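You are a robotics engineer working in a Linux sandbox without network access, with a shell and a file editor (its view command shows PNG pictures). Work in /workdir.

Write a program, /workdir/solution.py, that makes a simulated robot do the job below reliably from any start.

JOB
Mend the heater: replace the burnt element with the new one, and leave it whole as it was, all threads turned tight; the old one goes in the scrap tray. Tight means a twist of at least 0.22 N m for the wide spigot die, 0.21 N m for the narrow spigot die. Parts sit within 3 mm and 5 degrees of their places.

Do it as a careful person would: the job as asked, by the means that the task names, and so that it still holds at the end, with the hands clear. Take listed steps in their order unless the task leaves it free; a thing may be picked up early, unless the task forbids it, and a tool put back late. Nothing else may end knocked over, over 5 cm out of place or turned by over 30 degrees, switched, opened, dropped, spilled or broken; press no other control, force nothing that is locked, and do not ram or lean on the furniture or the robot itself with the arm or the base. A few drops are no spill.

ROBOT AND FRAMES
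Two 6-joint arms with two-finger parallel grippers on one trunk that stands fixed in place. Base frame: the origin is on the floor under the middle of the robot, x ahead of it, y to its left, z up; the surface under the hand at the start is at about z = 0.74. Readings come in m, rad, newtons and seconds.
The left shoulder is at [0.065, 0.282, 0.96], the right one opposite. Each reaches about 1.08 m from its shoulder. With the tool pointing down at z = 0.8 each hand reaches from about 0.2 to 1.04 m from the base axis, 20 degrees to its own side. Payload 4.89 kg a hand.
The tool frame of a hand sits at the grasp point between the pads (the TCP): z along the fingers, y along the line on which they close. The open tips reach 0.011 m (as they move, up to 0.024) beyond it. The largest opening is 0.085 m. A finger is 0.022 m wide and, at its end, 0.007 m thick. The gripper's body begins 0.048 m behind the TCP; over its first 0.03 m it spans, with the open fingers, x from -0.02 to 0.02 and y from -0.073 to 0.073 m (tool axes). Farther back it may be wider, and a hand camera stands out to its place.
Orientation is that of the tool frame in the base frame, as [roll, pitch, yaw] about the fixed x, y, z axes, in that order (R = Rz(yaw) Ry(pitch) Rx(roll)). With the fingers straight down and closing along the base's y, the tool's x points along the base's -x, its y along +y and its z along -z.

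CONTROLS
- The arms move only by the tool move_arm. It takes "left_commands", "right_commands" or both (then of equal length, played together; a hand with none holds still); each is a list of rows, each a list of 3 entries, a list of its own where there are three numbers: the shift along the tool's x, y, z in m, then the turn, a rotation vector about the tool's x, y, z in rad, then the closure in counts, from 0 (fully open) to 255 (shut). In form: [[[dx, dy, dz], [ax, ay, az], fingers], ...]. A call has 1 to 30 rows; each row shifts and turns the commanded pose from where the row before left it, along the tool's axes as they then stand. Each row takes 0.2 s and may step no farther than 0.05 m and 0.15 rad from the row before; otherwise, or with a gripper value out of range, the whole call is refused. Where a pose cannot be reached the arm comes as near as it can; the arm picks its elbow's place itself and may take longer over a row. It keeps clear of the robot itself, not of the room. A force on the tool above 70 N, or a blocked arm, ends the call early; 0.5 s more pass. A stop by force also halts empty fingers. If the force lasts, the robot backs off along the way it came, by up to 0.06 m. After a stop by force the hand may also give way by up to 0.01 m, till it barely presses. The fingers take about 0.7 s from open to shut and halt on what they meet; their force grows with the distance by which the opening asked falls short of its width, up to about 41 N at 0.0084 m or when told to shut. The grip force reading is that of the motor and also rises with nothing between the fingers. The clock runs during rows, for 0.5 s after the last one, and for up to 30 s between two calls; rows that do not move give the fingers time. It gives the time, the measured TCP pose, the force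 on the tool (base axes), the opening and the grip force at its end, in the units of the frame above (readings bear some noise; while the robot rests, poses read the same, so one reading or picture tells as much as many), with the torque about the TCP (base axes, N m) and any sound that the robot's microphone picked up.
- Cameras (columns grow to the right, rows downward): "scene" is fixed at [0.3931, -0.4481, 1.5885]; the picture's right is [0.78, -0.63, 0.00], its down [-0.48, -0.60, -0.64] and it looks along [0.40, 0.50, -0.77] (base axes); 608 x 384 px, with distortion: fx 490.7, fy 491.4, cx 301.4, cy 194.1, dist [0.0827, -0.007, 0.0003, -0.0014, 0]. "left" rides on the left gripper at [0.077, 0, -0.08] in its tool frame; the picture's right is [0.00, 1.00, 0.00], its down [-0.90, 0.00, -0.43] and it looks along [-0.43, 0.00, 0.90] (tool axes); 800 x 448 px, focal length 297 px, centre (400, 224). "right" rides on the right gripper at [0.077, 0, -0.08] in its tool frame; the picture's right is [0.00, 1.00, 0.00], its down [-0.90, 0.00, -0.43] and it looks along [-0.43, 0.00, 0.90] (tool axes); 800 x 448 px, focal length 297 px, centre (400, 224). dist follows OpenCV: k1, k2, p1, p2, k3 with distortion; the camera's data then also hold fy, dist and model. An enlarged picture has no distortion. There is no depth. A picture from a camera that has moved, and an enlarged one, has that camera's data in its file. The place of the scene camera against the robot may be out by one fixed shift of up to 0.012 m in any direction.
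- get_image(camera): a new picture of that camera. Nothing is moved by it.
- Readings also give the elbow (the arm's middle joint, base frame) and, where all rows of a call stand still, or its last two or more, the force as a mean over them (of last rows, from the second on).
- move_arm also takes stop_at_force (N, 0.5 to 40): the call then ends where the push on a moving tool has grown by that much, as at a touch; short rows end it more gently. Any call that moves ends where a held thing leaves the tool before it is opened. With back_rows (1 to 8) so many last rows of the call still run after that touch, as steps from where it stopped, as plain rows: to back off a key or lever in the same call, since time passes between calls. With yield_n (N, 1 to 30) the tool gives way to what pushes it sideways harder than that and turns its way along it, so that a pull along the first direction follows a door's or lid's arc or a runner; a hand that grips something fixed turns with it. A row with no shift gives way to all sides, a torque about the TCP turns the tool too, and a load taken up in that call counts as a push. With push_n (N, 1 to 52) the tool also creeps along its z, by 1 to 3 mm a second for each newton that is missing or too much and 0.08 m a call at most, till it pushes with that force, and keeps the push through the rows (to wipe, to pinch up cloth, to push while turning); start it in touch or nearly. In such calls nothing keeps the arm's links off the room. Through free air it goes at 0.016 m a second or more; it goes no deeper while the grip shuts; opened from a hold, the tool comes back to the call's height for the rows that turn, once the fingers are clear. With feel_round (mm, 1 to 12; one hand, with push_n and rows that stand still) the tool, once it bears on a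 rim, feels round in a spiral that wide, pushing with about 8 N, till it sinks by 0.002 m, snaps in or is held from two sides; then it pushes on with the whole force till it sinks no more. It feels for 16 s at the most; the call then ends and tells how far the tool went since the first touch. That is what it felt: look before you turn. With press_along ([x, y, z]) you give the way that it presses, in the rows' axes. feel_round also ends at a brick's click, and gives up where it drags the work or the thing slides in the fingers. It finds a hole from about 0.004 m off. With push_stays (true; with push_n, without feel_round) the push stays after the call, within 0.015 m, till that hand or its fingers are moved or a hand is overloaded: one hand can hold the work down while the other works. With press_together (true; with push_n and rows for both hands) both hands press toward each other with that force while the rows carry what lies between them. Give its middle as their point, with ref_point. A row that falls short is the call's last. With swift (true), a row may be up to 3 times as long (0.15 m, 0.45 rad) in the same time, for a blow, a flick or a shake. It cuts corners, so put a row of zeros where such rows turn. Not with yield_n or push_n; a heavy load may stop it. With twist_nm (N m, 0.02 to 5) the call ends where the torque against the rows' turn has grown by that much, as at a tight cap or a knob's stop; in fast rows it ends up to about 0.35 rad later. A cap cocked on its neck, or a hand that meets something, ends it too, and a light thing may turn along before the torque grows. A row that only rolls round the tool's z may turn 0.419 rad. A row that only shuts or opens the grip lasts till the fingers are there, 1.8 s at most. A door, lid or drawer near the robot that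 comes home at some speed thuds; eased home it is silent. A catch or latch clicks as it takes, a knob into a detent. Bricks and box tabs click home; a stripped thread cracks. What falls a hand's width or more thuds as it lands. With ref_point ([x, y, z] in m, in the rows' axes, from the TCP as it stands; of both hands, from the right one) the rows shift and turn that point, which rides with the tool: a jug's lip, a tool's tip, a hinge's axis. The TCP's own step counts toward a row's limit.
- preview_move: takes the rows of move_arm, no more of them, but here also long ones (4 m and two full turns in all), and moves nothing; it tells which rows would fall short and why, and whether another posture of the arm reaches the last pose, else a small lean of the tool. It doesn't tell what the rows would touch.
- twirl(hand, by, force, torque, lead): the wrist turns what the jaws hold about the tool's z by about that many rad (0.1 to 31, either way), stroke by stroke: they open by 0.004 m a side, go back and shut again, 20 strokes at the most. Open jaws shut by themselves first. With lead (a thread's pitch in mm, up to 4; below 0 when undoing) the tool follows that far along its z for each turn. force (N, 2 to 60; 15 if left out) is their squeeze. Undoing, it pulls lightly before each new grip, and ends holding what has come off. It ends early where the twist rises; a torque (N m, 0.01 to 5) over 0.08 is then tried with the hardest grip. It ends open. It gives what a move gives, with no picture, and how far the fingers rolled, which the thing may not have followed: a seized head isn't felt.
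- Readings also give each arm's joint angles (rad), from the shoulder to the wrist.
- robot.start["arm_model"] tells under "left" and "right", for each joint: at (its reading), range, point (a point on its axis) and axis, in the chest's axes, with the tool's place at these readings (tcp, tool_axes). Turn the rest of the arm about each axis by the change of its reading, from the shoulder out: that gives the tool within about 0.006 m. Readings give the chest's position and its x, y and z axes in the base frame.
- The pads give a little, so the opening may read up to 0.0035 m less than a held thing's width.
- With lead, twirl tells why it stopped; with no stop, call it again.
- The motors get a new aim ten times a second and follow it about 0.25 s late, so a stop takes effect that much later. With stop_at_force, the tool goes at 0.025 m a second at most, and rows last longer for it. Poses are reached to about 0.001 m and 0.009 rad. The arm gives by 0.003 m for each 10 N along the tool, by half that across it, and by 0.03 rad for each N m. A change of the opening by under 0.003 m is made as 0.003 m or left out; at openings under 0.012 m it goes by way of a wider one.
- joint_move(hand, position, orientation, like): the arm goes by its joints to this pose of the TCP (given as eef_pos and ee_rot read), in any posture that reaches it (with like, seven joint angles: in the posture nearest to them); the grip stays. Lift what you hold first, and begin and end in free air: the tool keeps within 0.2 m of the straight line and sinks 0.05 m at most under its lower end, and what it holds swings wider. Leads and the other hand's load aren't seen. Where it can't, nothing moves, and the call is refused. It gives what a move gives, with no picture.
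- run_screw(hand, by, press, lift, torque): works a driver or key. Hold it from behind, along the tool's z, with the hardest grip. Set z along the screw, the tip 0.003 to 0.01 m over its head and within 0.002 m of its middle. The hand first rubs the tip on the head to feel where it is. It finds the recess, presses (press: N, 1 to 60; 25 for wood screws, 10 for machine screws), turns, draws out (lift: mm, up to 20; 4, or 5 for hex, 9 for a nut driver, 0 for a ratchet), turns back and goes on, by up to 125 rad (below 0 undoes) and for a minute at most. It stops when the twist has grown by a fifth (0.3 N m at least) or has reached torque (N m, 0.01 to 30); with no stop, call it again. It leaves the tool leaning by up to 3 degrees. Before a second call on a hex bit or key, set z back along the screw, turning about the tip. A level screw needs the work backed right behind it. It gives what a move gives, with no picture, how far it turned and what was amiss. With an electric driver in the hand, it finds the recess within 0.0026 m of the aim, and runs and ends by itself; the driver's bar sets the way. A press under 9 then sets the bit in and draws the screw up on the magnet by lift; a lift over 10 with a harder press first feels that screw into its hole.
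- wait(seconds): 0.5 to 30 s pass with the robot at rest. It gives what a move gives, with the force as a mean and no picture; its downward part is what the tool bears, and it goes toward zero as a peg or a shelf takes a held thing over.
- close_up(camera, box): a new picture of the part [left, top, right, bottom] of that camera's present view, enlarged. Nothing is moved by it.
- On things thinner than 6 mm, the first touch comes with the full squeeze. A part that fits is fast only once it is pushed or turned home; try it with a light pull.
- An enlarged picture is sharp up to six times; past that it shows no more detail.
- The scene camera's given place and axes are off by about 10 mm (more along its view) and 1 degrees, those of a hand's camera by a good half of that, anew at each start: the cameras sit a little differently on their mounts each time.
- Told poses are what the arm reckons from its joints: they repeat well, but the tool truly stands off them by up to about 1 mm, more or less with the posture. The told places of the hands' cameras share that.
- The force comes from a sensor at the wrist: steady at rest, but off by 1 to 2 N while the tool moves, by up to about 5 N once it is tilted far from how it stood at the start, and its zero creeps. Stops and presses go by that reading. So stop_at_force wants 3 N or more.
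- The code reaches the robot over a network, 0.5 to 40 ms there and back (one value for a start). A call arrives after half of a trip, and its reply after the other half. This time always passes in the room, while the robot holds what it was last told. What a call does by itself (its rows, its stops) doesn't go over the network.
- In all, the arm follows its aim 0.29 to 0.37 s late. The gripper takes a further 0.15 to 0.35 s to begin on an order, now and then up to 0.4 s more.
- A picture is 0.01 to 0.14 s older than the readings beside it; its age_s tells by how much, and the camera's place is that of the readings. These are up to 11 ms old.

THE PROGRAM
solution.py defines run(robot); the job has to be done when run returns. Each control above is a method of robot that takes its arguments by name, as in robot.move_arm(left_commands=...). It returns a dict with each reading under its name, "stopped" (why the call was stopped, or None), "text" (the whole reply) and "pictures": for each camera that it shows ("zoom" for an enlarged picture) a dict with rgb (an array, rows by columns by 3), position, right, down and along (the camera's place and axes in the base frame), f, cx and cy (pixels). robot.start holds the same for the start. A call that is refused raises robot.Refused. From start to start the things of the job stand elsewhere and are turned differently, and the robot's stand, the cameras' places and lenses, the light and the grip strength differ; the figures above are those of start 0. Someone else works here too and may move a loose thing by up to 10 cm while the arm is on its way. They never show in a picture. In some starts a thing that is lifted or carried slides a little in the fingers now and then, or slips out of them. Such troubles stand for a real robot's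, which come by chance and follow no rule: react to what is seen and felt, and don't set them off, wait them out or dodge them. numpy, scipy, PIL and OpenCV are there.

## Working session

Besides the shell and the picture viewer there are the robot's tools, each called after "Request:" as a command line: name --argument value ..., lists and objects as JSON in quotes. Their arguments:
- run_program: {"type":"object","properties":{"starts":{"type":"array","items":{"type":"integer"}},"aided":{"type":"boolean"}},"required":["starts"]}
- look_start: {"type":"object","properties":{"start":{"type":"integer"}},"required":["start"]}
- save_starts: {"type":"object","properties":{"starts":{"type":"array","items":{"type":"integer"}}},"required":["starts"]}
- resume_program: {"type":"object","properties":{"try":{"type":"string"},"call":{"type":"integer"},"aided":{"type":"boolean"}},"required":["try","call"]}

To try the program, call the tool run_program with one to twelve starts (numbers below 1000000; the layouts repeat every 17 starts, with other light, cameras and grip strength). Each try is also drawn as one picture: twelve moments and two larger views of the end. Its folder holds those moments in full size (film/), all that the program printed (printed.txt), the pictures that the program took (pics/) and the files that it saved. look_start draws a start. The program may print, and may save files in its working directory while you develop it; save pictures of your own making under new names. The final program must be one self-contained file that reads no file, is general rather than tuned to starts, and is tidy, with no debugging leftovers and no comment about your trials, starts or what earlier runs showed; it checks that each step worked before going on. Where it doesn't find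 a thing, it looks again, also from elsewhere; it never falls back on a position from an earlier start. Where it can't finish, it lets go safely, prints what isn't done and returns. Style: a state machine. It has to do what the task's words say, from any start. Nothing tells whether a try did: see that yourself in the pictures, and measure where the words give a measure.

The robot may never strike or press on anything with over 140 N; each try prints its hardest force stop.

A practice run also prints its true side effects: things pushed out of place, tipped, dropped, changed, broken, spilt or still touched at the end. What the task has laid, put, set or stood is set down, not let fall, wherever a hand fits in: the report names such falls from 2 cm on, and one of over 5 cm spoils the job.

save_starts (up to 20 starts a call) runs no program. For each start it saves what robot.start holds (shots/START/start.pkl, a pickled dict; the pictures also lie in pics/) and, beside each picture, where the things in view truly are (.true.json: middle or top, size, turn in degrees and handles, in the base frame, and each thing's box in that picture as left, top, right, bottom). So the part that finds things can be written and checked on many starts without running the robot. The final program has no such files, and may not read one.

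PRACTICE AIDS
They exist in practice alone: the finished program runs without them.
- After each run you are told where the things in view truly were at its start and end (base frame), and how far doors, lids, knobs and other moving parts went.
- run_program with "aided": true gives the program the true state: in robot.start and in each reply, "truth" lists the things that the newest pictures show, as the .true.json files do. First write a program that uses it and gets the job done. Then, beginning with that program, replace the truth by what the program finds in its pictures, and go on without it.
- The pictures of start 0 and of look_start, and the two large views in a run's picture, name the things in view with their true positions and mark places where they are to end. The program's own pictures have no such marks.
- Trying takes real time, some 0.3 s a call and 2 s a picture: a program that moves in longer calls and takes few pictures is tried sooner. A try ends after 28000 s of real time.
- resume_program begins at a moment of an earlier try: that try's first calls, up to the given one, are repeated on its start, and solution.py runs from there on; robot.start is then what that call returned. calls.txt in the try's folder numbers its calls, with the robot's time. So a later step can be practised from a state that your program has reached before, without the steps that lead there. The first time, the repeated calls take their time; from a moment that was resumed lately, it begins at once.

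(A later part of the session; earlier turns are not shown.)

Request:
run_program --starts '[12,2,14,4,10,0,13,15]' --aided true

```text
start 12: the program ran to its end; ended at 507 s after 331 calls; force stops 0; side effects: none; picture: runs/015_start12/film.png
truly, at the start (base frame, m): element middle [0.91, -0.18, 0.76], turned -77.0 degrees; flat plate half middle [0.884, 0.063, 0.799], turned -90.0 degrees; perforated heat shield middle [0.884, -0.028, 0.799], turned -90.0 degrees; wide spigot die middle [0.884, 0.04, 0.819], turned -90.0 degrees; narrow spigot die middle [0.884, 0.106, 0.819], turned -90.0 degrees; scrap top [0.799, -0.203, 0.754], turned -90.0 degrees; scrap tray middle [0.799, -0.203, 0.762], turned -90.0 degrees; grooved plate half middle [0.884, 0.041, 0.797], turned -90.0 degrees
truly, at the end (base frame, m): element middle [0.91, -0.18, 0.76], turned -77.0 degrees; flat plate half middle [0.884, 0.063, 0.799], turned -89.0 degrees; perforated heat shield middle [0.885, -0.028, 0.799], turned -89.0 degrees; wide spigot die middle [0.779, 0.085, 0.765], turned -174.0 degrees; narrow spigot die middle [0.824, 0.174, 0.765], turned -175.0 degrees; burnt element middle [0.884, 0.048, 0.796], turned -89.0 degrees; scrap top [0.799, -0.203, 0.754], turned -90.0 degrees; scrap tray middle [0.799, -0.203, 0.762], turned -90.0 degrees
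[182] AIM: the heater does not look as it should
[188] AIM: the heater does not look as it should
[194] AIM: the heater does not look as it should
[200] AIM: the heater does not look as it should
[206] AIM: the heater does not look as it should
[212] AIM: the heater does not look as it should
[218] AIM: the heater does not look as it should
[224] AIM: the heater does not look as it should
[230] AIM: the heater does not look as it should
[236] AIM: the heater does not look as it should
[242] AIM: the heater does not look as it should
[248] AIM: the heater does not look as it should
[255] AIM: the heater does not look as it should
[261] AIM: the heater does not look as it should
[267] AIM: the heater does not look as it should
[273] AIM: the heater does not look as it should
[279] AIM: the heater does not look as it should
[285] AIM: the heater does not look as it should
[291] AIM: the heater does not look as it should
[297] AIM: the heater does not look as it should
[303] AIM: the heater does not look as it should
[309] AIM: the heater does not look as it should
[316] AIM: the heater does not look as it should
[322] AIM: the heater does not look as it should
[328] AIM: the heater does not look as it should
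[331] Not done: burnt element, new element, flat plate, heat shield, wide die, narrow die
[331] done: calls 331 sim 507.2 real 554

start 2: the program ran to its end; ended at 647 s after 391 calls; force stops 0; side effects: none; picture: runs/015_start2/film.png
truly, at the start (base frame, m): element middle [0.84, -0.266, 0.757], turned 126.0 degrees; flat plate half middle [0.634, 0.063, 0.799], turned -90.0 degrees; perforated heat shield middle [0.634, -0.028, 0.799], turned -90.0 degrees; wide spigot die middle [0.634, 0.04, 0.819], turned -90.0 degrees; narrow spigot die middle [0.634, 0.106, 0.819], turned -90.0 degrees; burnt element middle [0.634, 0.047, 0.796], turned -90.0 degrees; scrap top [0.549, -0.203, 0.754], turned -90.0 degrees; scrap tray middle [0.549, -0.203, 0.762], turned -90.0 degrees; grooved plate half middle [0.634, 0.041, 0.797], turned -90.0 degrees; rework kit board middle [0.644, 0.042, 0.765], turned -90.0 degrees; rework kit leaflet middle [0.925, 0.044, 0.873], turned -88.0 degrees
truly, at the end (base frame, m): element middle [0.84, -0.266, 0.757], turned 126.0 degrees; flat plate half middle [0.634, 0.063, 0.799], turned -89.0 degrees; perforated heat shield middle [0.636, -0.028, 0.799], turned -89.0 degrees; wide spigot die middle [0.53, 0.085, 0.765], turned -177.0 degrees; narrow spigot die middle [0.575, 0.174, 0.765], turned -171.0 degrees; burnt element middle [0.634, 0.047, 0.796], turned -89.0 degrees; scrap top [0.549, -0.203, 0.754], turned -90.0 degrees; scrap tray middle [0.549, -0.203, 0.762], turned -90.0 degrees; grooved plate half middle [0.634, 0.041, 0.797], turned -89.0 degrees; rework kit board middle [0.644, 0.042, 0.765], turned -90.0 degrees
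[236] AIM: the heater does not look as it should
[242] AIM: the heater does not look as it should
[248] AIM: the heater does not look as it should
[254] AIM: the heater does not look as it should
[260] AIM: the heater does not look as it should
[266] AIM: the heater does not look as it should
[273] AIM: the heater does not look as it should
[279] AIM: the heater does not look as it should
[286] AIM: the heater does not look as it should
[292] AIM: the heater does not look as it should
[299] AIM: the heater does not look as it should
[305] AIM: the heater does not look as it should
[311] AIM: the heater does not look as it should
[317] AIM: the heater does not look as it should
[324] AIM: the heater does not look as it should
[330] AIM: the heater does not look as it should
[337] AIM: the heater does not look as it should
[343] AIM: the heater does not look as it should
[350] AIM: the heater does not look as it should
[356] AIM: the heater does not look as it should
[363] AIM: the heater does not look as it should
[369] AIM: the heater does not look as it should
[375] AIM: the heater does not look as it should
[381] AIM: the heater does not look as it should
[388] AIM: the heater does not look as it should
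[391] Not done: burnt element, new element, flat plate, heat shield, wide die, narrow die
[391] done: calls 391 sim 646.9 real 680

start 14: the program ran to its end; ended at 551 s after 355 calls; force stops 0; side effects: none; picture: runs/015_start14/film.png
truly, at the start (base frame, m): element middle [0.908, -0.249, 0.76], turned 164.0 degrees; flat plate half middle [0.734, 0.063, 0.799], turned -90.0 degrees; perforated heat shield middle [0.734, -0.028, 0.799], turned -90.0 degrees; wide spigot die middle [0.734, 0.04, 0.819], turned -90.0 degrees; narrow spigot die middle [0.734, 0.106, 0.819], turned -90.0 degrees; scrap top [0.639, 0.058, 0.754], turned 98.0 degrees; scrap tray middle [0.639, 0.058, 0.762], turned 98.0 degrees; grooved plate half middle [0.734, 0.041, 0.797], turned -90.0 degrees; rework kit board middle [0.744, 0.042, 0.765], turned -90.0 degrees
truly, at the end (base frame, m): element middle [0.908, -0.249, 0.76], turned 164.0 degrees; flat plate half middle [0.734, 0.063, 0.799], turned -89.0 degrees; perforated heat shield middle [0.736, -0.028, 0.799], turned -89.0 degrees; wide spigot die middle [0.629, 0.221, 0.765], turned -174.0 degrees; narrow spigot die middle [0.72, 0.19, 0.765], turned -173.0 degrees; burnt element middle [0.734, 0.047, 0.796], turned -89.0 degrees; scrap top [0.639, 0.058, 0.754], turned 98.0 degrees; scrap tray middle [0.639, 0.058, 0.762], turned 98.0 degrees
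[200] AIM: the heater does not look as it should
[206] AIM: the heater does not look as it should
[212] AIM: the heater does not look as it should
[218] AIM: the heater does not look as it should
[224] AIM: the heater does not look as it should
[230] AIM: the heater does not look as it should
[237] AIM: the heater does not look as it should
[243] AIM: the heater does not look as it should
[250] AIM: the heater does not look as it should
[256] AIM: the heater does not look as it should
[263] AIM: the heater does not look as it should
[269] AIM: the heater does not look as it should
[275] AIM: the heater does not look as it should
[281] AIM: the heater does not look as it should
[288] AIM: the heater does not look as it should
[294] AIM: the heater does not look as it should
[301] AIM: the heater does not look as it should
[307] AIM: the heater does not look as it should
[314] AIM: the heater does not look as it should
[320] AIM: the heater does not look as it should
[327] AIM: the heater does not look as it should
[333] AIM: the heater does not look as it should
[339] AIM: the heater does not look as it should
[345] AIM: the heater does not look as it should
[352] AIM: the heater does not look as it should
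[355] Not done: burnt element, new element, flat plate, heat shield, wide die, narrow die
[355] done: calls 355 sim 551.4 real 575

start 4: the program ran to its end; ended at 523 s after 339 calls; force stops 0; side effects: none; picture: runs/015_start4/film.png
truly, at the start (base frame, m): element middle [0.882, -0.26, 0.76], turned 36.0 degrees; flat plate half middle [0.734, 0.063, 0.799], turned -90.0 degrees; perforated heat shield middle [0.734, -0.028, 0.799], turned -90.0 degrees; wide spigot die middle [0.734, 0.04, 0.819], turned -90.0 degrees; narrow spigot die middle [0.734, 0.106, 0.819], turned -90.0 degrees; burnt element middle [0.734, 0.047, 0.796], turned -90.0 degrees; scrap top [0.649, -0.203, 0.754], turned -90.0 degrees; scrap tray middle [0.649, -0.203, 0.762], turned -90.0 degrees; grooved plate half middle [0.734, 0.041, 0.797], turned -90.0 degrees; rework kit board middle [0.744, 0.042, 0.765], turned -90.0 degrees
truly, at the end (base frame, m): element middle [0.882, -0.26, 0.76], turned 36.0 degrees; flat plate half middle [0.734, 0.063, 0.799], turned -89.0 degrees; perforated heat shield middle [0.735, -0.028, 0.799], turned -89.0 degrees; wide spigot die middle [0.628, 0.084, 0.765], turned -175.0 degrees; narrow spigot die middle [0.674, 0.175, 0.765], turned -173.0 degrees; burnt element middle [0.734, 0.047, 0.796], turned -89.0 degrees; scrap top [0.649, -0.203, 0.754], turned -90.0 degrees; scrap tray middle [0.649, -0.203, 0.762], turned -90.0 degrees
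[184] AIM: the heater does not look as it should
[190] AIM: the heater does not look as it should
[196] AIM: the heater does not look as it should
[202] AIM: the heater does not look as it should
[208] AIM: the heater does not look as it should
[214] AIM: the heater does not look as it should
[221] AIM: the heater does not look as it should
[227] AIM: the heater does not look as it should
[234] AIM: the heater does not look as it should
[240] AIM: the heater does not look as it should
[247] AIM: the heater does not look as it should
[253] AIM: the heater does not look as it should
[259] AIM: the heater does not look as it should
[265] AIM: the heater does not look as it should
[272] AIM: the heater does not look as it should
[278] AIM: the heater does not look as it should
[285] AIM: the heater does not look as it should
[291] AIM: the heater does not look as it should
[298] AIM: the heater does not look as it should
[304] AIM: the heater does not look as it should
[311] AIM: the heater does not look as it should
[317] AIM: the heater does not look as it should
[323] AIM: the heater does not look as it should
[329] AIM: the heater does not look as it should
[336] AIM: the heater does not look as it should
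[339] Not done: burnt element, new element, flat plate, heat shield, wide die, narrow die
[339] done: calls 339 sim 523.3 real 524

start 10: the program ran to its end; ended at 525 s after 330 calls; force stops 0; side effects: none; picture: runs/015_start10/film.png
truly, at the start (base frame, m): element middle [0.994, -0.244, 0.757], turned 159.0 degrees; flat plate half middle [0.784, 0.063, 0.799], turned -90.0 degrees; perforated heat shield middle [0.784, -0.028, 0.799], turned -90.0 degrees; wide spigot die middle [0.784, 0.04, 0.819], turned -90.0 degrees; narrow spigot die middle [0.784, 0.106, 0.819], turned -90.0 degrees; scrap top [0.699, -0.203, 0.754], turned -90.0 degrees; scrap tray middle [0.699, -0.203, 0.762], turned -90.0 degrees; grooved plate half middle [0.784, 0.041, 0.797], turned -90.0 degrees; rework kit board middle [0.794, 0.042, 0.765], turned -90.0 degrees
truly, at the end (base frame, m): element middle [0.994, -0.244, 0.757], turned 159.0 degrees; flat plate half middle [0.784, 0.063, 0.799], turned -89.0 degrees; perforated heat shield middle [0.785, -0.028, 0.799], turned -89.0 degrees; wide spigot die middle [0.68, 0.086, 0.765], turned -173.0 degrees; narrow spigot die middle [0.724, 0.175, 0.765], turned -174.0 degrees; burnt element middle [0.784, 0.047, 0.796], turned -89.0 degrees; scrap top [0.699, -0.203, 0.754], turned -90.0 degrees; scrap tray middle [0.699, -0.203, 0.762], turned -90.0 degrees
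[176] AIM: the heater does not look as it should
[182] AIM: the heater does not look as it should
[188] AIM: the heater does not look as it should
[194] AIM: the heater does not look as it should
[200] AIM: the heater does not look as it should
[206] AIM: the heater does not look as it should
[213] AIM: the heater does not look as it should
[219] AIM: the heater does not look as it should
[226] AIM: the heater does not look as it should
[232] AIM: the heater does not look as it should
[239] AIM: the heater does not look as it should
[245] AIM: the heater does not look as it should
[251] AIM: the heater does not look as it should
[257] AIM: the heater does not look as it should
[264] AIM: the heater does not look as it should
[270] AIM: the heater does not look as it should
[276] AIM: the heater does not look as it should
[282] AIM: the heater does not look as it should
[289] AIM: the heater does not look as it should
[295] AIM: the heater does not look as it should
[301] AIM: the heater does not look as it should
[307] AIM: the heater does not look as it should
[314] AIM: the heater does not look as it should
[320] AIM: the heater does not look as it should
[327] AIM: the heater does not look as it should
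[330] Not done: burnt element, new element, flat plate, heat shield, wide die, narrow die
[330] done: calls 330 sim 525.4 real 551

start 0: the program ran to its end; ended at 537 s after 338 calls; force stops 0; side effects: none; picture: runs/015_start0/film.png
truly, at the start (base frame, m): element middle [0.848, -0.273, 0.76], turned 107.0 degrees; flat plate half middle [0.784, 0.063, 0.799], turned -90.0 degrees; perforated heat shield middle [0.784, -0.028, 0.799], turned -90.0 degrees; wide spigot die middle [0.784, 0.04, 0.819], turned -90.0 degrees; narrow spigot die middle [0.784, 0.106, 0.819], turned -90.0 degrees; burnt element middle [0.784, 0.047, 0.796], turned -90.0 degrees; scrap top [0.699, -0.203, 0.754], turned -90.0 degrees; scrap tray middle [0.699, -0.203, 0.762], turned -90.0 degrees; grooved plate half middle [0.784, 0.041, 0.797], turned -90.0 degrees
truly, at the end (base frame, m): element middle [0.848, -0.273, 0.76], turned 107.0 degrees; flat plate half middle [0.784, 0.063, 0.799], turned -90.0 degrees; perforated heat shield middle [0.784, -0.028, 0.799], turned -90.0 degrees; wide spigot die middle [0.679, 0.085, 0.765], turned -175.0 degrees; narrow spigot die middle [0.724, 0.175, 0.765], turned -176.0 degrees; burnt element middle [0.784, 0.048, 0.796], turned -90.0 degrees; scrap top [0.699, -0.203, 0.754], turned -90.0 degrees; scrap tray middle [0.699, -0.203, 0.762], turned -90.0 degrees
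[184] AIM: the heater does not look as it should
[190] AIM: the heater does not look as it should
[196] AIM: the heater does not look as it should
[202] AIM: the heater does not look as it should
[208] AIM: the heater does not look as it should
[214] AIM: the heater does not look as it should
[221] AIM: the heater does not look as it should
[227] AIM: the heater does not look as it should
[234] AIM: the heater does not look as it should
[240] AIM: the heater does not look as it should
[247] AIM: the heater does not look as it should
[253] AIM: the heater does not look as it should
[259] AIM: the heater does not look as it should
[265] AIM: the heater does not look as it should
[272] AIM: the heater does not look as it should
[278] AIM: the heater does not look as it should
[284] AIM: the heater does not look as it should
[290] AIM: the heater does not look as it should
[297] AIM: the heater does not look as it should
[303] AIM: the heater does not look as it should
[309] AIM: the heater does not look as it should
[315] AIM: the heater does not look as it should
[322] AIM: the heater does not look as it should
[328] AIM: the heater does not look as it should
[335] AIM: the heater does not look as it should
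[338] Not done: burnt element, new element, flat plate, heat shield, wide die, narrow die
[338] done: calls 338 sim 537.5 real 550

start 13: the program ran to its end; ended at 540 s after 349 calls; force stops 0; side effects: none; picture: runs/015_start13/film.png
truly, at the start (base frame, m): element middle [0.775, -0.26, 0.76], turned -95.0 degrees; flat plate half middle [0.684, -0.037, 0.799], turned -90.0 degrees; perforated heat shield middle [0.684, -0.128, 0.799], turned -90.0 degrees; wide spigot die middle [0.684, -0.06, 0.819], turned -90.0 degrees; narrow spigot die middle [0.684, 0.006, 0.819], turned -90.0 degrees; burnt element middle [0.684, -0.053, 0.796], turned -90.0 degrees; scrap top [0.599, -0.303, 0.754], turned -90.0 degrees; scrap tray middle [0.599, -0.303, 0.762], turned -90.0 degrees; grooved plate half middle [0.684, -0.059, 0.797], turned -90.0 degrees; rework kit board middle [0.694, -0.058, 0.765], turned -90.0 degrees
truly, at the end (base frame, m): element middle [0.775, -0.26, 0.76], turned -95.0 degrees; flat plate half middle [0.684, -0.037, 0.799], turned -90.0 degrees; perforated heat shield middle [0.685, -0.128, 0.799], turned -90.0 degrees; wide spigot die middle [0.579, -0.015, 0.765], turned -173.0 degrees; narrow spigot die middle [0.624, 0.075, 0.765], turned -176.0 degrees; burnt element middle [0.685, -0.053, 0.796], turned -90.0 degrees; scrap top [0.599, -0.303, 0.754], turned -90.0 degrees; scrap tray middle [0.599, -0.303, 0.762], turned -90.0 degrees; bolt tub middle [0.674, 0.644, 0.755], turned -90.0 degrees; grooved plate half middle [0.685, -0.059, 0.797], turned -90.0 degrees; rework kit board middle [0.694, -0.058, 0.765], turned -90.0 degrees
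[195] AIM: the heater does not look as it should
[201] AIM: the heater does not look as it should
[207] AIM: the heater does not look as it should
[213] AIM: the heater does not look as it should
[219] AIM: the heater does not look as it should
[225] AIM: the heater does not look as it should
[232] AIM: the heater does not look as it should
[238] AIM: the heater does not look as it should
[245] AIM: the heater does not look as it should
[251] AIM: the heater does not look as it should
[258] AIM: the heater does not look as it should
[264] AIM: the heater does not look as it should
[270] AIM: the heater does not look as it should
[276] AIM: the heater does not look as it should
[283] AIM: the heater does not look as it should
[289] AIM: the heater does not look as it should
[295] AIM: the heater does not look as it should
[301] AIM: the heater does not look as it should
[308] AIM: the heater does not look as it should
[314] AIM: the heater does not look as it should
[320] AIM: the heater does not look as it should
[326] AIM: the heater does not look as it should
[333] AIM: the heater does not look as it should
[339] AIM: the heater does not look as it should
[346] AIM: the heater does not look as it should
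[349] Not done: burnt element, new element, flat plate, heat shield, wide die, narrow die
[349] done: calls 349 sim 540.0 real 551

start 15: the program ran to its end; ended at 516 s after 330 calls; force stops 0; side effects: none; picture: runs/015_start15/film.png
truly, at the start (base frame, m): element middle [0.701, -0.263, 0.76], turned 78.0 degrees; flat plate half middle [0.634, 0.013, 0.799], turned -90.0 degrees; perforated heat shield middle [0.634, -0.078, 0.799], turned -90.0 degrees; wide spigot die middle [0.634, -0.01, 0.819], turned -90.0 degrees; narrow spigot die middle [0.634, 0.056, 0.819], turned -90.0 degrees; burnt element middle [0.634, -0.003, 0.796], turned -90.0 degrees; scrap top [0.549, -0.253, 0.754], turned -90.0 degrees; scrap tray middle [0.549, -0.253, 0.762], turned -90.0 degrees; grooved plate half middle [0.634, -0.009, 0.797], turned -90.0 degrees; rework kit board middle [0.644, -0.008, 0.765], turned -90.0 degrees; rework kit leaflet middle [0.914, -0.008, 0.873], turned -90.0 degrees
truly, at the end (base frame, m): element middle [0.701, -0.263, 0.76], turned 78.0 degrees; flat plate half middle [0.634, 0.013, 0.799], turned -89.0 degrees; perforated heat shield middle [0.635, -0.078, 0.799], turned -89.0 degrees; wide spigot die middle [0.529, 0.036, 0.765], turned -175.0 degrees; narrow spigot die middle [0.573, 0.125, 0.765], turned -175.0 degrees; burnt element middle [0.634, -0.003, 0.796], turned -89.0 degrees; scrap top [0.549, -0.253, 0.754], turned -90.0 degrees; scrap tray middle [0.549, -0.253, 0.762], turned -90.0 degrees; grooved plate half middle [0.634, -0.009, 0.797], turned -89.0 degrees; bolt tub middle [0.624, 0.694, 0.755], turned -90.0 degrees
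[175] AIM: the heater does not look as it should
[181] AIM: the heater does not look as it should
[187] AIM: the heater does not look as it should
[193] AIM: the heater does not look as it should
[199] AIM: the heater does not look as it should
[205] AIM: the heater does not look as it should
[212] AIM: the heater does not look as it should
[218] AIM: the heater does not look as it should
[225] AIM: the heater does not look as it should
[231] AIM: the heater does not look as it should
[238] AIM: the heater does not look as it should
[244] AIM: the heater does not look as it should
[250] AIM: the heater does not look as it should
[256] AIM: the heater does not look as it should
[263] AIM: the heater does not look as it should
[269] AIM: the heater does not look as it should
[276] AIM: the heater does not look as it should
[282] AIM: the heater does not look as it should
[289] AIM: the heater does not look as it should
[295] AIM: the heater does not look as it should
[302] AIM: the heater does not look as it should
[308] AIM: the heater does not look as it should
[314] AIM: the heater does not look as it should
[320] AIM: the heater does not look as it should
[327] AIM: the heater does not look as it should
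[330] Not done: burnt element, new element, flat plate, heat shield, wide die, narrow die
[330] done: calls 330 sim 516.3 real 535
```

```bash
cd /workdir; grep -v "screw\|tighten\|pull\|   view\|truth" runs/015_start12/log.txt | sed -n '1,90p' | cut -c1-170
```

```text
[0 t0 r0] SURVEY None None right
      fit p1 heater        ROUGH      q0.04 s0.60 (799.0 28.6 779.2 | 0.1 0.1 -136.6) d=[ 2.3  3.2 -0.8  1.3  1.2 47.2] col=[48 36 26]
      fit p1 heater        ROUGH      q0.05 s0.59 (800.9 37.9 781.0 | 0.0 -0.0 42.7) d=[  1.4  -0.7   1.    0.5  -0.2 -15.3] col=[53 35 22]
      fit p1 heater        ROUGH      q0.11 s1.00 (775.0 -278.4 779.3 | -0.2 -0.1 85.9) d=[ -1.6   3.   -0.7  -4.2  -1.5 -71.3] col=[126  38  32]
      fit p2 heater        ROUGH      q0.12 s0.68 (1051.0 32.0 781.1 | 0.0 0.2 -102.0) d=[ 1.5 -2.9  1.1  0.5  4.3 -6.3] col=[121  94  57]
      fit p2 heater        ROUGH      q0.09 s0.91 (1065.7 202.2 779.1 | 0.0 -0.6 -173.1) d=[ -2.    4.5  -0.9  -0.3 -10.1 -82.4] col=[154 116  60]
      fit p2 heater        ROUGH      q0.09 s0.95 (1027.5 206.4 781.0 | 0.1 0.1 -0.7) d=[ 0.4 -1.7  1.   1.1  2.6 38.2] col=[114  87  52]
      fit p2 heater        ROUGH      q0.04 s1.00 (792.6 128.7 778.9 | -0.0 -0.4 171.3) d=[-1.6 -1.  -1.1 -0.3 -6.6  0.6] col=[61 53 44]
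      fit p2 heater        ROUGH      q0.05 s0.98 (809.0 151.1 779.7 | -0.1 0.1 148.1) d=[ 1.2  1.3 -0.3 -2.6  1.8  0.6] col=[69 72 58]
      fit p3 heater        ROUGH      q0.74 s0.93 (878.8 42.0 789.7 | 0.1 -0.4 90.2) d=[-3.1  9.2  9.7  1.4 -6.8  3. ] col=[255 208  93]
      fit p4 heater        ROUGH      q0.84 s1.00 (879.6 41.5 792.2 | 0.4 0.1 89.9) d=[ 0.4  7.2 12.2  6.6  1.4 -1. ] col=[202 164  79]
[7 t12 r19] CALIBRATE None None right
      fit p5 heater        ROUGH      q0.88 s0.96 (885.8 33.4 774.9 | 0.6 -0.1 89.6) d=[ 2.7  1.8 -5.1 10.8 -1.2 -6.1] col=[156 127  71]
      fit p6 heater        ROUGH      q0.79 s1.00 (876.5 39.5 775.1 | 0.3 -0.5 89.6) d=[ 0.8 -0.9 -4.9  5.4 -9.1 43.9] col=[185 150  79]
      fit p7 heater        ROUGH      q0.70 s1.00 (876.3 39.1 774.0 | 0.3 -0.6 89.7) d=[ -1.6  -0.7  -6.    4.7 -10.   -6. ] col=[168 135  65]
      fit p8 heater        ROUGH      q0.69 s0.97 (876.5 38.9 774.5 | 0.2 -0.5 89.6) d=[-1.8 -2.9 -5.5  4.1 -9.2 -6.4] col=[105  80  32]
      fit p9 heater        ROUGH      q0.82 s1.00 (882.2 48.0 774.3 | -0.7 0.1 89.6) d=[ -2.7  -0.6  -5.7 -11.5   2.3  -6.4] col=[145 115  58]
      calibrated left q0.78 (884.1 40.9 778.9 | 0.0 -0.0 89.9) [ 3.4  8.5 -0.6 -0.2 -6.9 -8.9]
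      fit p10 heater        ROUGH      q0.51 s1.00 (883.6 39.8 787.2 | -0.9 -1.5 90.4) d=[ -0.3   2.5   8.3 -15.2 -25.5   7. ] col=[215 174  84]
      fit p10 heater        ROUGH      q0.10 s0.90 (880.3 25.1 775.9 | -0.5 -0.1 89.5) d=[ 5.3 -4.  -3.  -8.7 -2.  42.5] col=[113  94  48]
      fit p10 heater        ROUGH      q0.16 s1.00 (880.8 32.8 774.5 | -0.5 -0.7 89.5) d=[  2.8  -4.7  -4.4  -9.2 -11.3  -8.7] col=[203 165  83]
      fit p10 heater        ROUGH      q0.12 s0.94 (866.8 20.5 778.4 | 0.4 -0.2 -92.5) d=[ 1.1  2.7 -0.5  6.9 -2.6  6.5] col=[91 77 42]
      fit p10 heater        ROUGH      q0.13 s1.00 (869.9 36.2 782.4 | -0.1 -0.0 101.0) d=[ -2.2  -1.2   3.5  -1.   -0.5 -11.2] col=[206 167  83]
      fit p11 heater        ROUGH      q0.85 s1.00 (879.8 41.5 792.5 | 0.4 0.2 89.9) d=[-0.5  8.3 13.6  6.8  2.6 -2.4] col=[202 163  78]
      fit p12 heater        ROUGH      q0.85 s0.96 (878.3 40.7 791.6 | 0.3 0.1 89.9) d=[ 2.7 11.8 12.7  5.7  1.  -1.9] col=[186 149  67]
      fit p13 heater        ROUGH      q0.33 s0.73 (880.4 41.6 791.8 | -0.3 -0.1 -112.6) d=[  9.9 -10.9  12.9  -5.   -2.4  60.8] col=[175 138  63]
      fit p13 heater        ROUGH      q0.24 s0.85 (874.3 40.3 781.8 | -0.5 -0.1 95.1) d=[  2.2  -0.4   2.9  -8.9  -0.8 -11.5] col=[142 109  49]
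      fit p13 heater        ROUGH      q0.09 s0.88 (865.6 39.4 772.4 | 0.2 -0.0 84.4) d=[ 1.7 -3.5 -6.5  3.5 -0.6  3. ] col=[78 63 33]
      fit p13 heater        ROUGH      q0.07 s0.88 (865.0 33.5 774.5 | 0.2 0.2 -84.0) d=[ 0.6  3.  -4.4  2.9  3.2  4.1] col=[79 63 33]
      fit p13 heater        ROUGH      q0.07 s0.83 (872.0 58.8 783.1 | -0.1 0.0 102.1) d=[-0.8  2.4  4.2 -1.   0.2  7.7] col=[168 133  62]
      fit p13 heater        ROUGH      q0.06 s0.88 (861.6 53.3 777.5 | 0.2 0.1 -90.3) d=[ 0.5  1.5 -1.4  3.5  0.9 -4.5] col=[101  80  40]
      fit p14 heater        ROUGH      q0.70 s0.92 (885.8 43.7 792.1 | 0.2 -0.1 89.9) d=[ 7.6  4.3 13.2  2.8 -1.7 -2.2] col=[173 138  63]
      fit p14 heater        ROUGH      q0.38 s0.95 (886.0 43.8 787.8 | 0.8 -0.2 89.8) d=[-4.2  4.1  8.9 13.2 -4.  -4.1] col=[173 138  62]
      fit p14 heater        ROUGH      q0.11 s1.00 (881.9 14.9 781.3 | -0.3 0.0 94.6) d=[  2.9   0.    2.4  -5.    0.7 -20.8] col=[151 133 118]
      fit p14 heater        ROUGH      q0.06 s0.90 (864.3 58.9 770.2 | -0.0 -0.1 -116.0) d=[-0.1  1.9 -8.7 -0.2 -2.4  2.3] col=[95 86 58]
      calibrated right q0.79 (884.1 40.1 780.7 | 0.0 -0.0 90.1) [-2.  -2.4 12.2 -5.1  1.7 -3. ]
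[47 t83 r95] FIND_LEAFLET None None right
      fit p15 leaflet       ROUGH      q0.91 s0.99 (1074.4 60.6 736.4 | -0.7 0.1 -0.6) d=[  5.2   3.6  -3.6 -11.4   2.  -20.2] col=[63 82 68]
[49 t86 r101] TAKE_STOCK None None right
      fit p16 scrap tray    LEVEL      q0.92 s0.61 (800.1 -202.9 750.4 | -0.0 0.0 90.0) d=[ -1.1   0.5  -0.3  -0.2   0.  -22.8] col=[194 104  95]
      fit p17,18 scrap tray    LEVEL      q0.56 s0.94 (800.6 -203.0 749.9 | -0.0 0.0 90.1) d=[-0.1 -0.6 -0.8 -0.   0.   1. ] col=[176 100  90]
      fit p17,18 scrap tray    ASKEW      q0.75 s0.95 (800.7 -203.6 749.2 | 0.2 -1.0 90.2) d=[ -0.7  -0.6  -1.2   3.6 -17.8   2.7] col=[177 101  93]
      fit p19 new element   LEVEL      q0.58 s1.00 (927.8 -253.3 750.6 | -0.0 0.0 102.6) d=[ -1.6   1.7  -0.1  -0.    0.  -28.2] col=[240 238 215]
      fit p19 new element   ASKEW      q0.61 s1.00 (928.2 -253.4 749.9 | -0.7 -0.3 102.7) d=[ -1.7   1.4  -0.8 -12.3  -4.3 -26.1] col=[240 238 215]
      fit p19 new element   LEVEL      q0.29 s1.00 (931.7 -268.5 750.7 | 0.0 0.0 102.8) d=[-3.2 -2.4 -0.   0.   0.  22.5] col=[114 119 112]
      fit p19 new element   ASKEW      q0.30 s1.00 (929.8 -268.2 750.0 | 3.0 -2.2 101.6) d=[ -2.4  -0.6  -0.7  52.6 -37.8   2.1] col=[114 117 110]
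      fit p19 new element   LEVEL      q0.20 s1.00 (894.6 -96.5 750.8 | 0.0 -0.0 -76.7) d=[-1.1  1.7  0.1  0.  -0.1  7.7] col=[136 141 135]
      fit p19 new element   ASKEW      q0.25 s1.00 (895.3 -97.8 750.4 | 3.3 1.7 -76.2) d=[ 0.3  2.1 -0.3 57.9 30.6 15.6] col=[137 142 137]
      fit p19 new element   LEVEL      q0.05 s1.00 (899.5 -117.0 750.8 | 0.0 -0.0 -76.7) d=[ 1.5  2.1  0.1  0.  -0.   7.3] col=[118 118 113]
      fit p19 new element   ASKEW      q0.14 s1.00 (899.2 -114.7 750.5 | 3.9 2.3 -76.0) d=[-0.8  2.3 -0.2 67.8 40.  18.9] col=[144 148 132]
      fit p19 new element   LEVEL      q0.00 s0.18 (1007.1 -217.5 750.7 | 0.0 -0.0 3.5) d=[-2.5  0.1 -0.   0.  -0.  -9.1] col=[150 155 148]
      fit p19 new element   ASKEW      q0.00 s0.18 (1008.0 -217.4 749.5 | 0.3 -0.4 3.7) d=[-1.6  0.1 -1.2  4.6 -7.1 -5.5] col=[150 155 149]
      fit p19 new element   LEVEL      q0.15 s1.00 (884.1 -39.6 750.7 | -0.0 -0.0 -78.1) d=[-2.1 -1.1  0.  -0.  -0.  31. ] col=[121 130 126]
      fit p19 new element   ASKEW      q0.19 s1.00 (882.7 -41.6 751.3 | -3.4 -3.5 -78.4) d=[ -0.4  -2.8   0.6 -58.  -61.7  23. ] col=[135 145 141]
      fit p20,21 new element   LEVEL      q0.82 s1.00 (927.7 -253.7 750.3 | -0.0 0.0 103.0) d=[-0.3  0.2 -0.4 -0.2  0.7  7.1] col=[234 230 203]
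[61 t99 r118] CHOOSE None None right
[61 t99 r118] PLAN narrow die MAT right
[61 t99 r119] AIM narrow die MAT left
      fit p22 heater        IN_FIXTURE q0.71 s0.99 (884.1 41.0 778.9 | 0.0 -0.0 89.9) d=[ 0.8 -0.1 -0.   0.  -0.  -3.6] col=[164 130  63]
[65 t108 r127] TAKE narrow die MAT left
[74 t119 r135] UNSCREW narrow die MAT left
      free? 0.8
[104 t172 r211] LIFT narrow die MAT left
      free? 0.6
      fit p23 narrow die    IN_GRIP    q0.52 s0.67 (883.4 107.0 818.6 | 0.0 -0.1 157.5) d=[ 1.5  0.2  0.4  0.3 -1.4 -0. ] col=[35 34 32]
      fit p23 narrow die    SLID       q0.55 s0.67 (883.4 106.9 819.3 | 0.0 -0.3 157.5) d=[ 1.4  0.3  1.1  0.2 -4.2 -0. ] col=[34 35 32]
      fit p23 narrow die    IN_GRIP    q0.52 s0.67 (883.3 107.0 818.6 | 0.0 -0.1 157.5) d=[ 1.5  0.2  0.4  0.3 -1.4 -0. ] col=[35 34 32]
      fit p23 narrow die    SLID       q0.55 s0.67 (883.4 106.9 819.3 | 0.0 -0.3 157.5) d=[ 1.4  0.3  1.1  0.2 -4.2 -0. ] col=[34 35 32]
      fit p23 narrow die    SLID       q0.27 s0.79 (881.3 107.8 808.8 | -0.0 -10.7 157.5) d=[   3.7    0.3   -2.4   -0.2 -185.6    0.1] col=[37 36 34]
      fit p23 narrow die    SLID       q0.19 s0.79 (890.4 104.7 817.8 | -0.2 -2.7 157.5) d=[  1.1  -0.4  -0.4  -3.8 -46.4  -0.2] col=[35 36 33]
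      fit p23 narrow die    SLID       q0.19 s0.86 (887.2 104.9 810.7 | 0.2 -6.8 157.5) d=[   4.1    0.7   -0.4    3.  -118.3    0.4] col=[37 37 33]
      fit p23 narrow die    SLID       q0.23 s0.70 (876.2 110.2 815.8 | 0.0 -3.0 157.5) d=[  2.3   0.   -2.4   0.7 -51.4   0. ] col=[35 35 33]
      fit p23 narrow die    SLID       q0.57 s0.70 (881.2 107.8 817.4 | 0.1 -2.2 157.5) d=[ -3.2   0.3   6.2   1.5 -37.6   0.1] col=[34 34 32]
      fit p23 narrow die    SLID       q0.55 s0.67 (883.4 106.9 819.3 | 0.0 -0.1 157.5) d=[   4.4    0.3    1.5   -0.9 -151.2   -0. ] col=[35 35 32]
      fit p23 narrow die    SLID       q0.57 s0.70 (881.3 107.8 817.5 | 0.1 -2.0 157.5) d=[   5.8    0.3    7.     1.2 -183.4    0.4] col=[35 34 32]
      fit p23 narrow die    SLID       q0.11 s0.80 (891.8 104.4 817.0 | -0.1 2.8 157.5) d=[   3.    -0.7   -1.    -2.3 -100.9   -0.2] col=[37 36 34]
      fit p23 narrow die    SLID       q0.17 s0.80 (890.3 103.8 810.5 | 0.2 4.0 157.5) d=[  4.1   0.5  -0.3   2.6 -78.8   0.3] col=[36 37 33]
      fit p23 narrow die    SLID       q0.56 s0.67 (883.5 106.9 817.6 | 0.2 6.9 157.5) d=[ -2.4   0.3  -1.2   2.  -28.7   0.1] col=[34 34 31]
      fit p23 narrow die    SLID       q0.57 s0.70 (881.3 107.8 817.4 | 0.2 -1.7 157.5) d=[  -1.     0.3    5.8    1.6 -179.3    0.5] col=[35 34 32]
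      fit p23 narrow die    SLID       q0.55 s0.67 (883.4 106.9 819.3 | 0.0 -0.5 157.5) d=[ -1.6   0.3   1.1   1.2 142.6  -0. ] col=[34 35 32]
      fit p23 narrow die    SLID       q0.27 s0.79 (881.5 107.6 809.9 | 0.0 -11.3 157.5) d=[  0.    0.4  -1.5   1.1 -46.    0. ] col=[35 35 33]
      fit p23 narrow die    SLID       q0.25 s0.84 (886.4 105.2 818.4 | 0.1 -14.5 157.5) d=[   1.8    0.7   -0.2    2.2 -102.     0.3] col=[37 36 33]
      fit p23 narrow die    SLID       q0.25 s0.84 (883.7 105.8 812.5 | 0.2 -13.8 157.5) d=[  4.6   1.1   0.4   4.8 -89.1   0.4] col=[36 36 33]
      fit p23 narrow die    SLID       q0.31 s0.72 (875.2 110.4 815.0 | -0.2 -10.4 157.5) d=[ -0.3   0.3  -3.5  -1.8 -29.7  -0.1] col=[36 36 33]
      fit p23 narrow die    SLID       q0.57 s0.70 (881.1 107.9 817.5 | 0.1 -2.7 157.5) d=[ -5.3   0.3   6.9   2.2 104.5  -0.1] col=[35 34 32]
      fit p23 narrow die    SLID       q0.57 s0.67 (883.7 106.8 817.7 | 0.2 7.3 157.5) d=[   7.4    0.3    0.8    1.9 -170.9    0.5] col=[34 34 31]
      fit p23 narrow die    SLID       q0.19 s0.73 (886.8 105.7 811.9 | 0.1 13.2 157.5) d=[  3.9   0.    0.9  -1.1 -67.8  -0.1] col=[36 35 33]
      fit p23 narrow die    SLID       q0.12 s0.76 (895.6 102.5 819.1 | -0.2 14.8 157.5) d=[  1.6  -0.4   0.4  -4.9 -41.1  -0.2] col=[36 36 32]
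      fit p23 narrow die    SLID       q0.17 s0.77 (894.4 102.8 809.6 | 0.1 12.3 157.5) d=[  3.6  -0.2  -1.6  -0.9 -84.5  -0.1] col=[37 37 34]
      fit p23 narrow die    SLID       q0.40 s0.66 (884.6 106.6 817.2 | 0.2 13.5 157.5) d=[  0.    0.1  -2.1   0.9 -63.6   0.1] col=[35 33 31]
```

```bash
cd /workdir; grep -A3 "AIM heat shield" runs/015_start12/log.txt | head -30; wc -l dev/p*.py dev/harness.py
```

```text
[178 t289 r374] AIM heat shield MAT right
      fit p32 heater        IN_FIXTURE q0.83 s0.98 (884.1 40.2 780.7 | 0.0 -0.0 90.9) d=[-1.1 -0.   0.   0.  -0.  11.7] col=[172 180 171]
>>> AIM: the heater does not look as it should
[182 t298 r381] RECOVER heat shield MAT right
--
[185 t302 r384] AIM heat shield MAT right
      fit p33 heater        IN_FIXTURE q0.81 s0.98 (884.3 40.2 780.7 | 0.0 -0.0 90.9) d=[-1.1 -0.3  0.   0.  -0.  11.8] col=[170 177 167]
>>> AIM: the heater does not look as it should
[188 t305 r387] RECOVER heat shield MAT right
--
[191 t309 r390] AIM heat shield MAT right
      fit p34 heater        IN_FIXTURE q0.82 s1.00 (884.4 40.0 780.7 | 0.0 -0.0 90.9) d=[-1.3 -0.3 -0.   0.  -0.  11.5] col=[154 157 151]
>>> AIM: the heater does not look as it should
[194 t313 r393] RECOVER heat shield MAT right
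--
[197 t317 r397] AIM heat shield MAT right
      fit p35 heater        IN_FIXTURE q0.81 s1.00 (884.4 40.3 780.7 | 0.0 -0.0 90.9) d=[-1.  -0.3  0.   0.  -0.  12. ] col=[169 175 169]
>>> AIM: the heater does not look as it should
[200 t320 r399] RECOVER heat shield MAT right
--
[203 t324 r402] AIM heat shield MAT right
      fit p36 heater        IN_FIXTURE q0.79 s1.00 (884.2 40.5 780.7 | -0.0 -0.0 90.9) d=[-0.8 -0.2  0.  -0.  -0.  11.4] col=[163 170 162]
>>> AIM: the heater does not look as it should
[206 t327 r406] RECOVER heat shield MAT right
--
[209 t331 r409] AIM heat shield MAT right
      fit p37 heater        IN_FIXTURE q0.80 s1.00 (884.4 40.3 780.7 | 0.0 -0.0 90.9) d=[-1.  -0.3  0.   0.  -0.  11.5] col=[139 146 139]
>>> AIM: the heater does not look as it should
[212 t334 r412] RECOVER heat shield MAT right
--
  100 dev/p0_head.py
  125 dev/p1_shape.py
  138 dev/p2_parts.py
  241 dev/p3_vision.py
  238 dev/p4_arm.py
  386 dev/p5_bench.py
  626 dev/p6_job.py
  118 dev/harness.py
 1972 total
```

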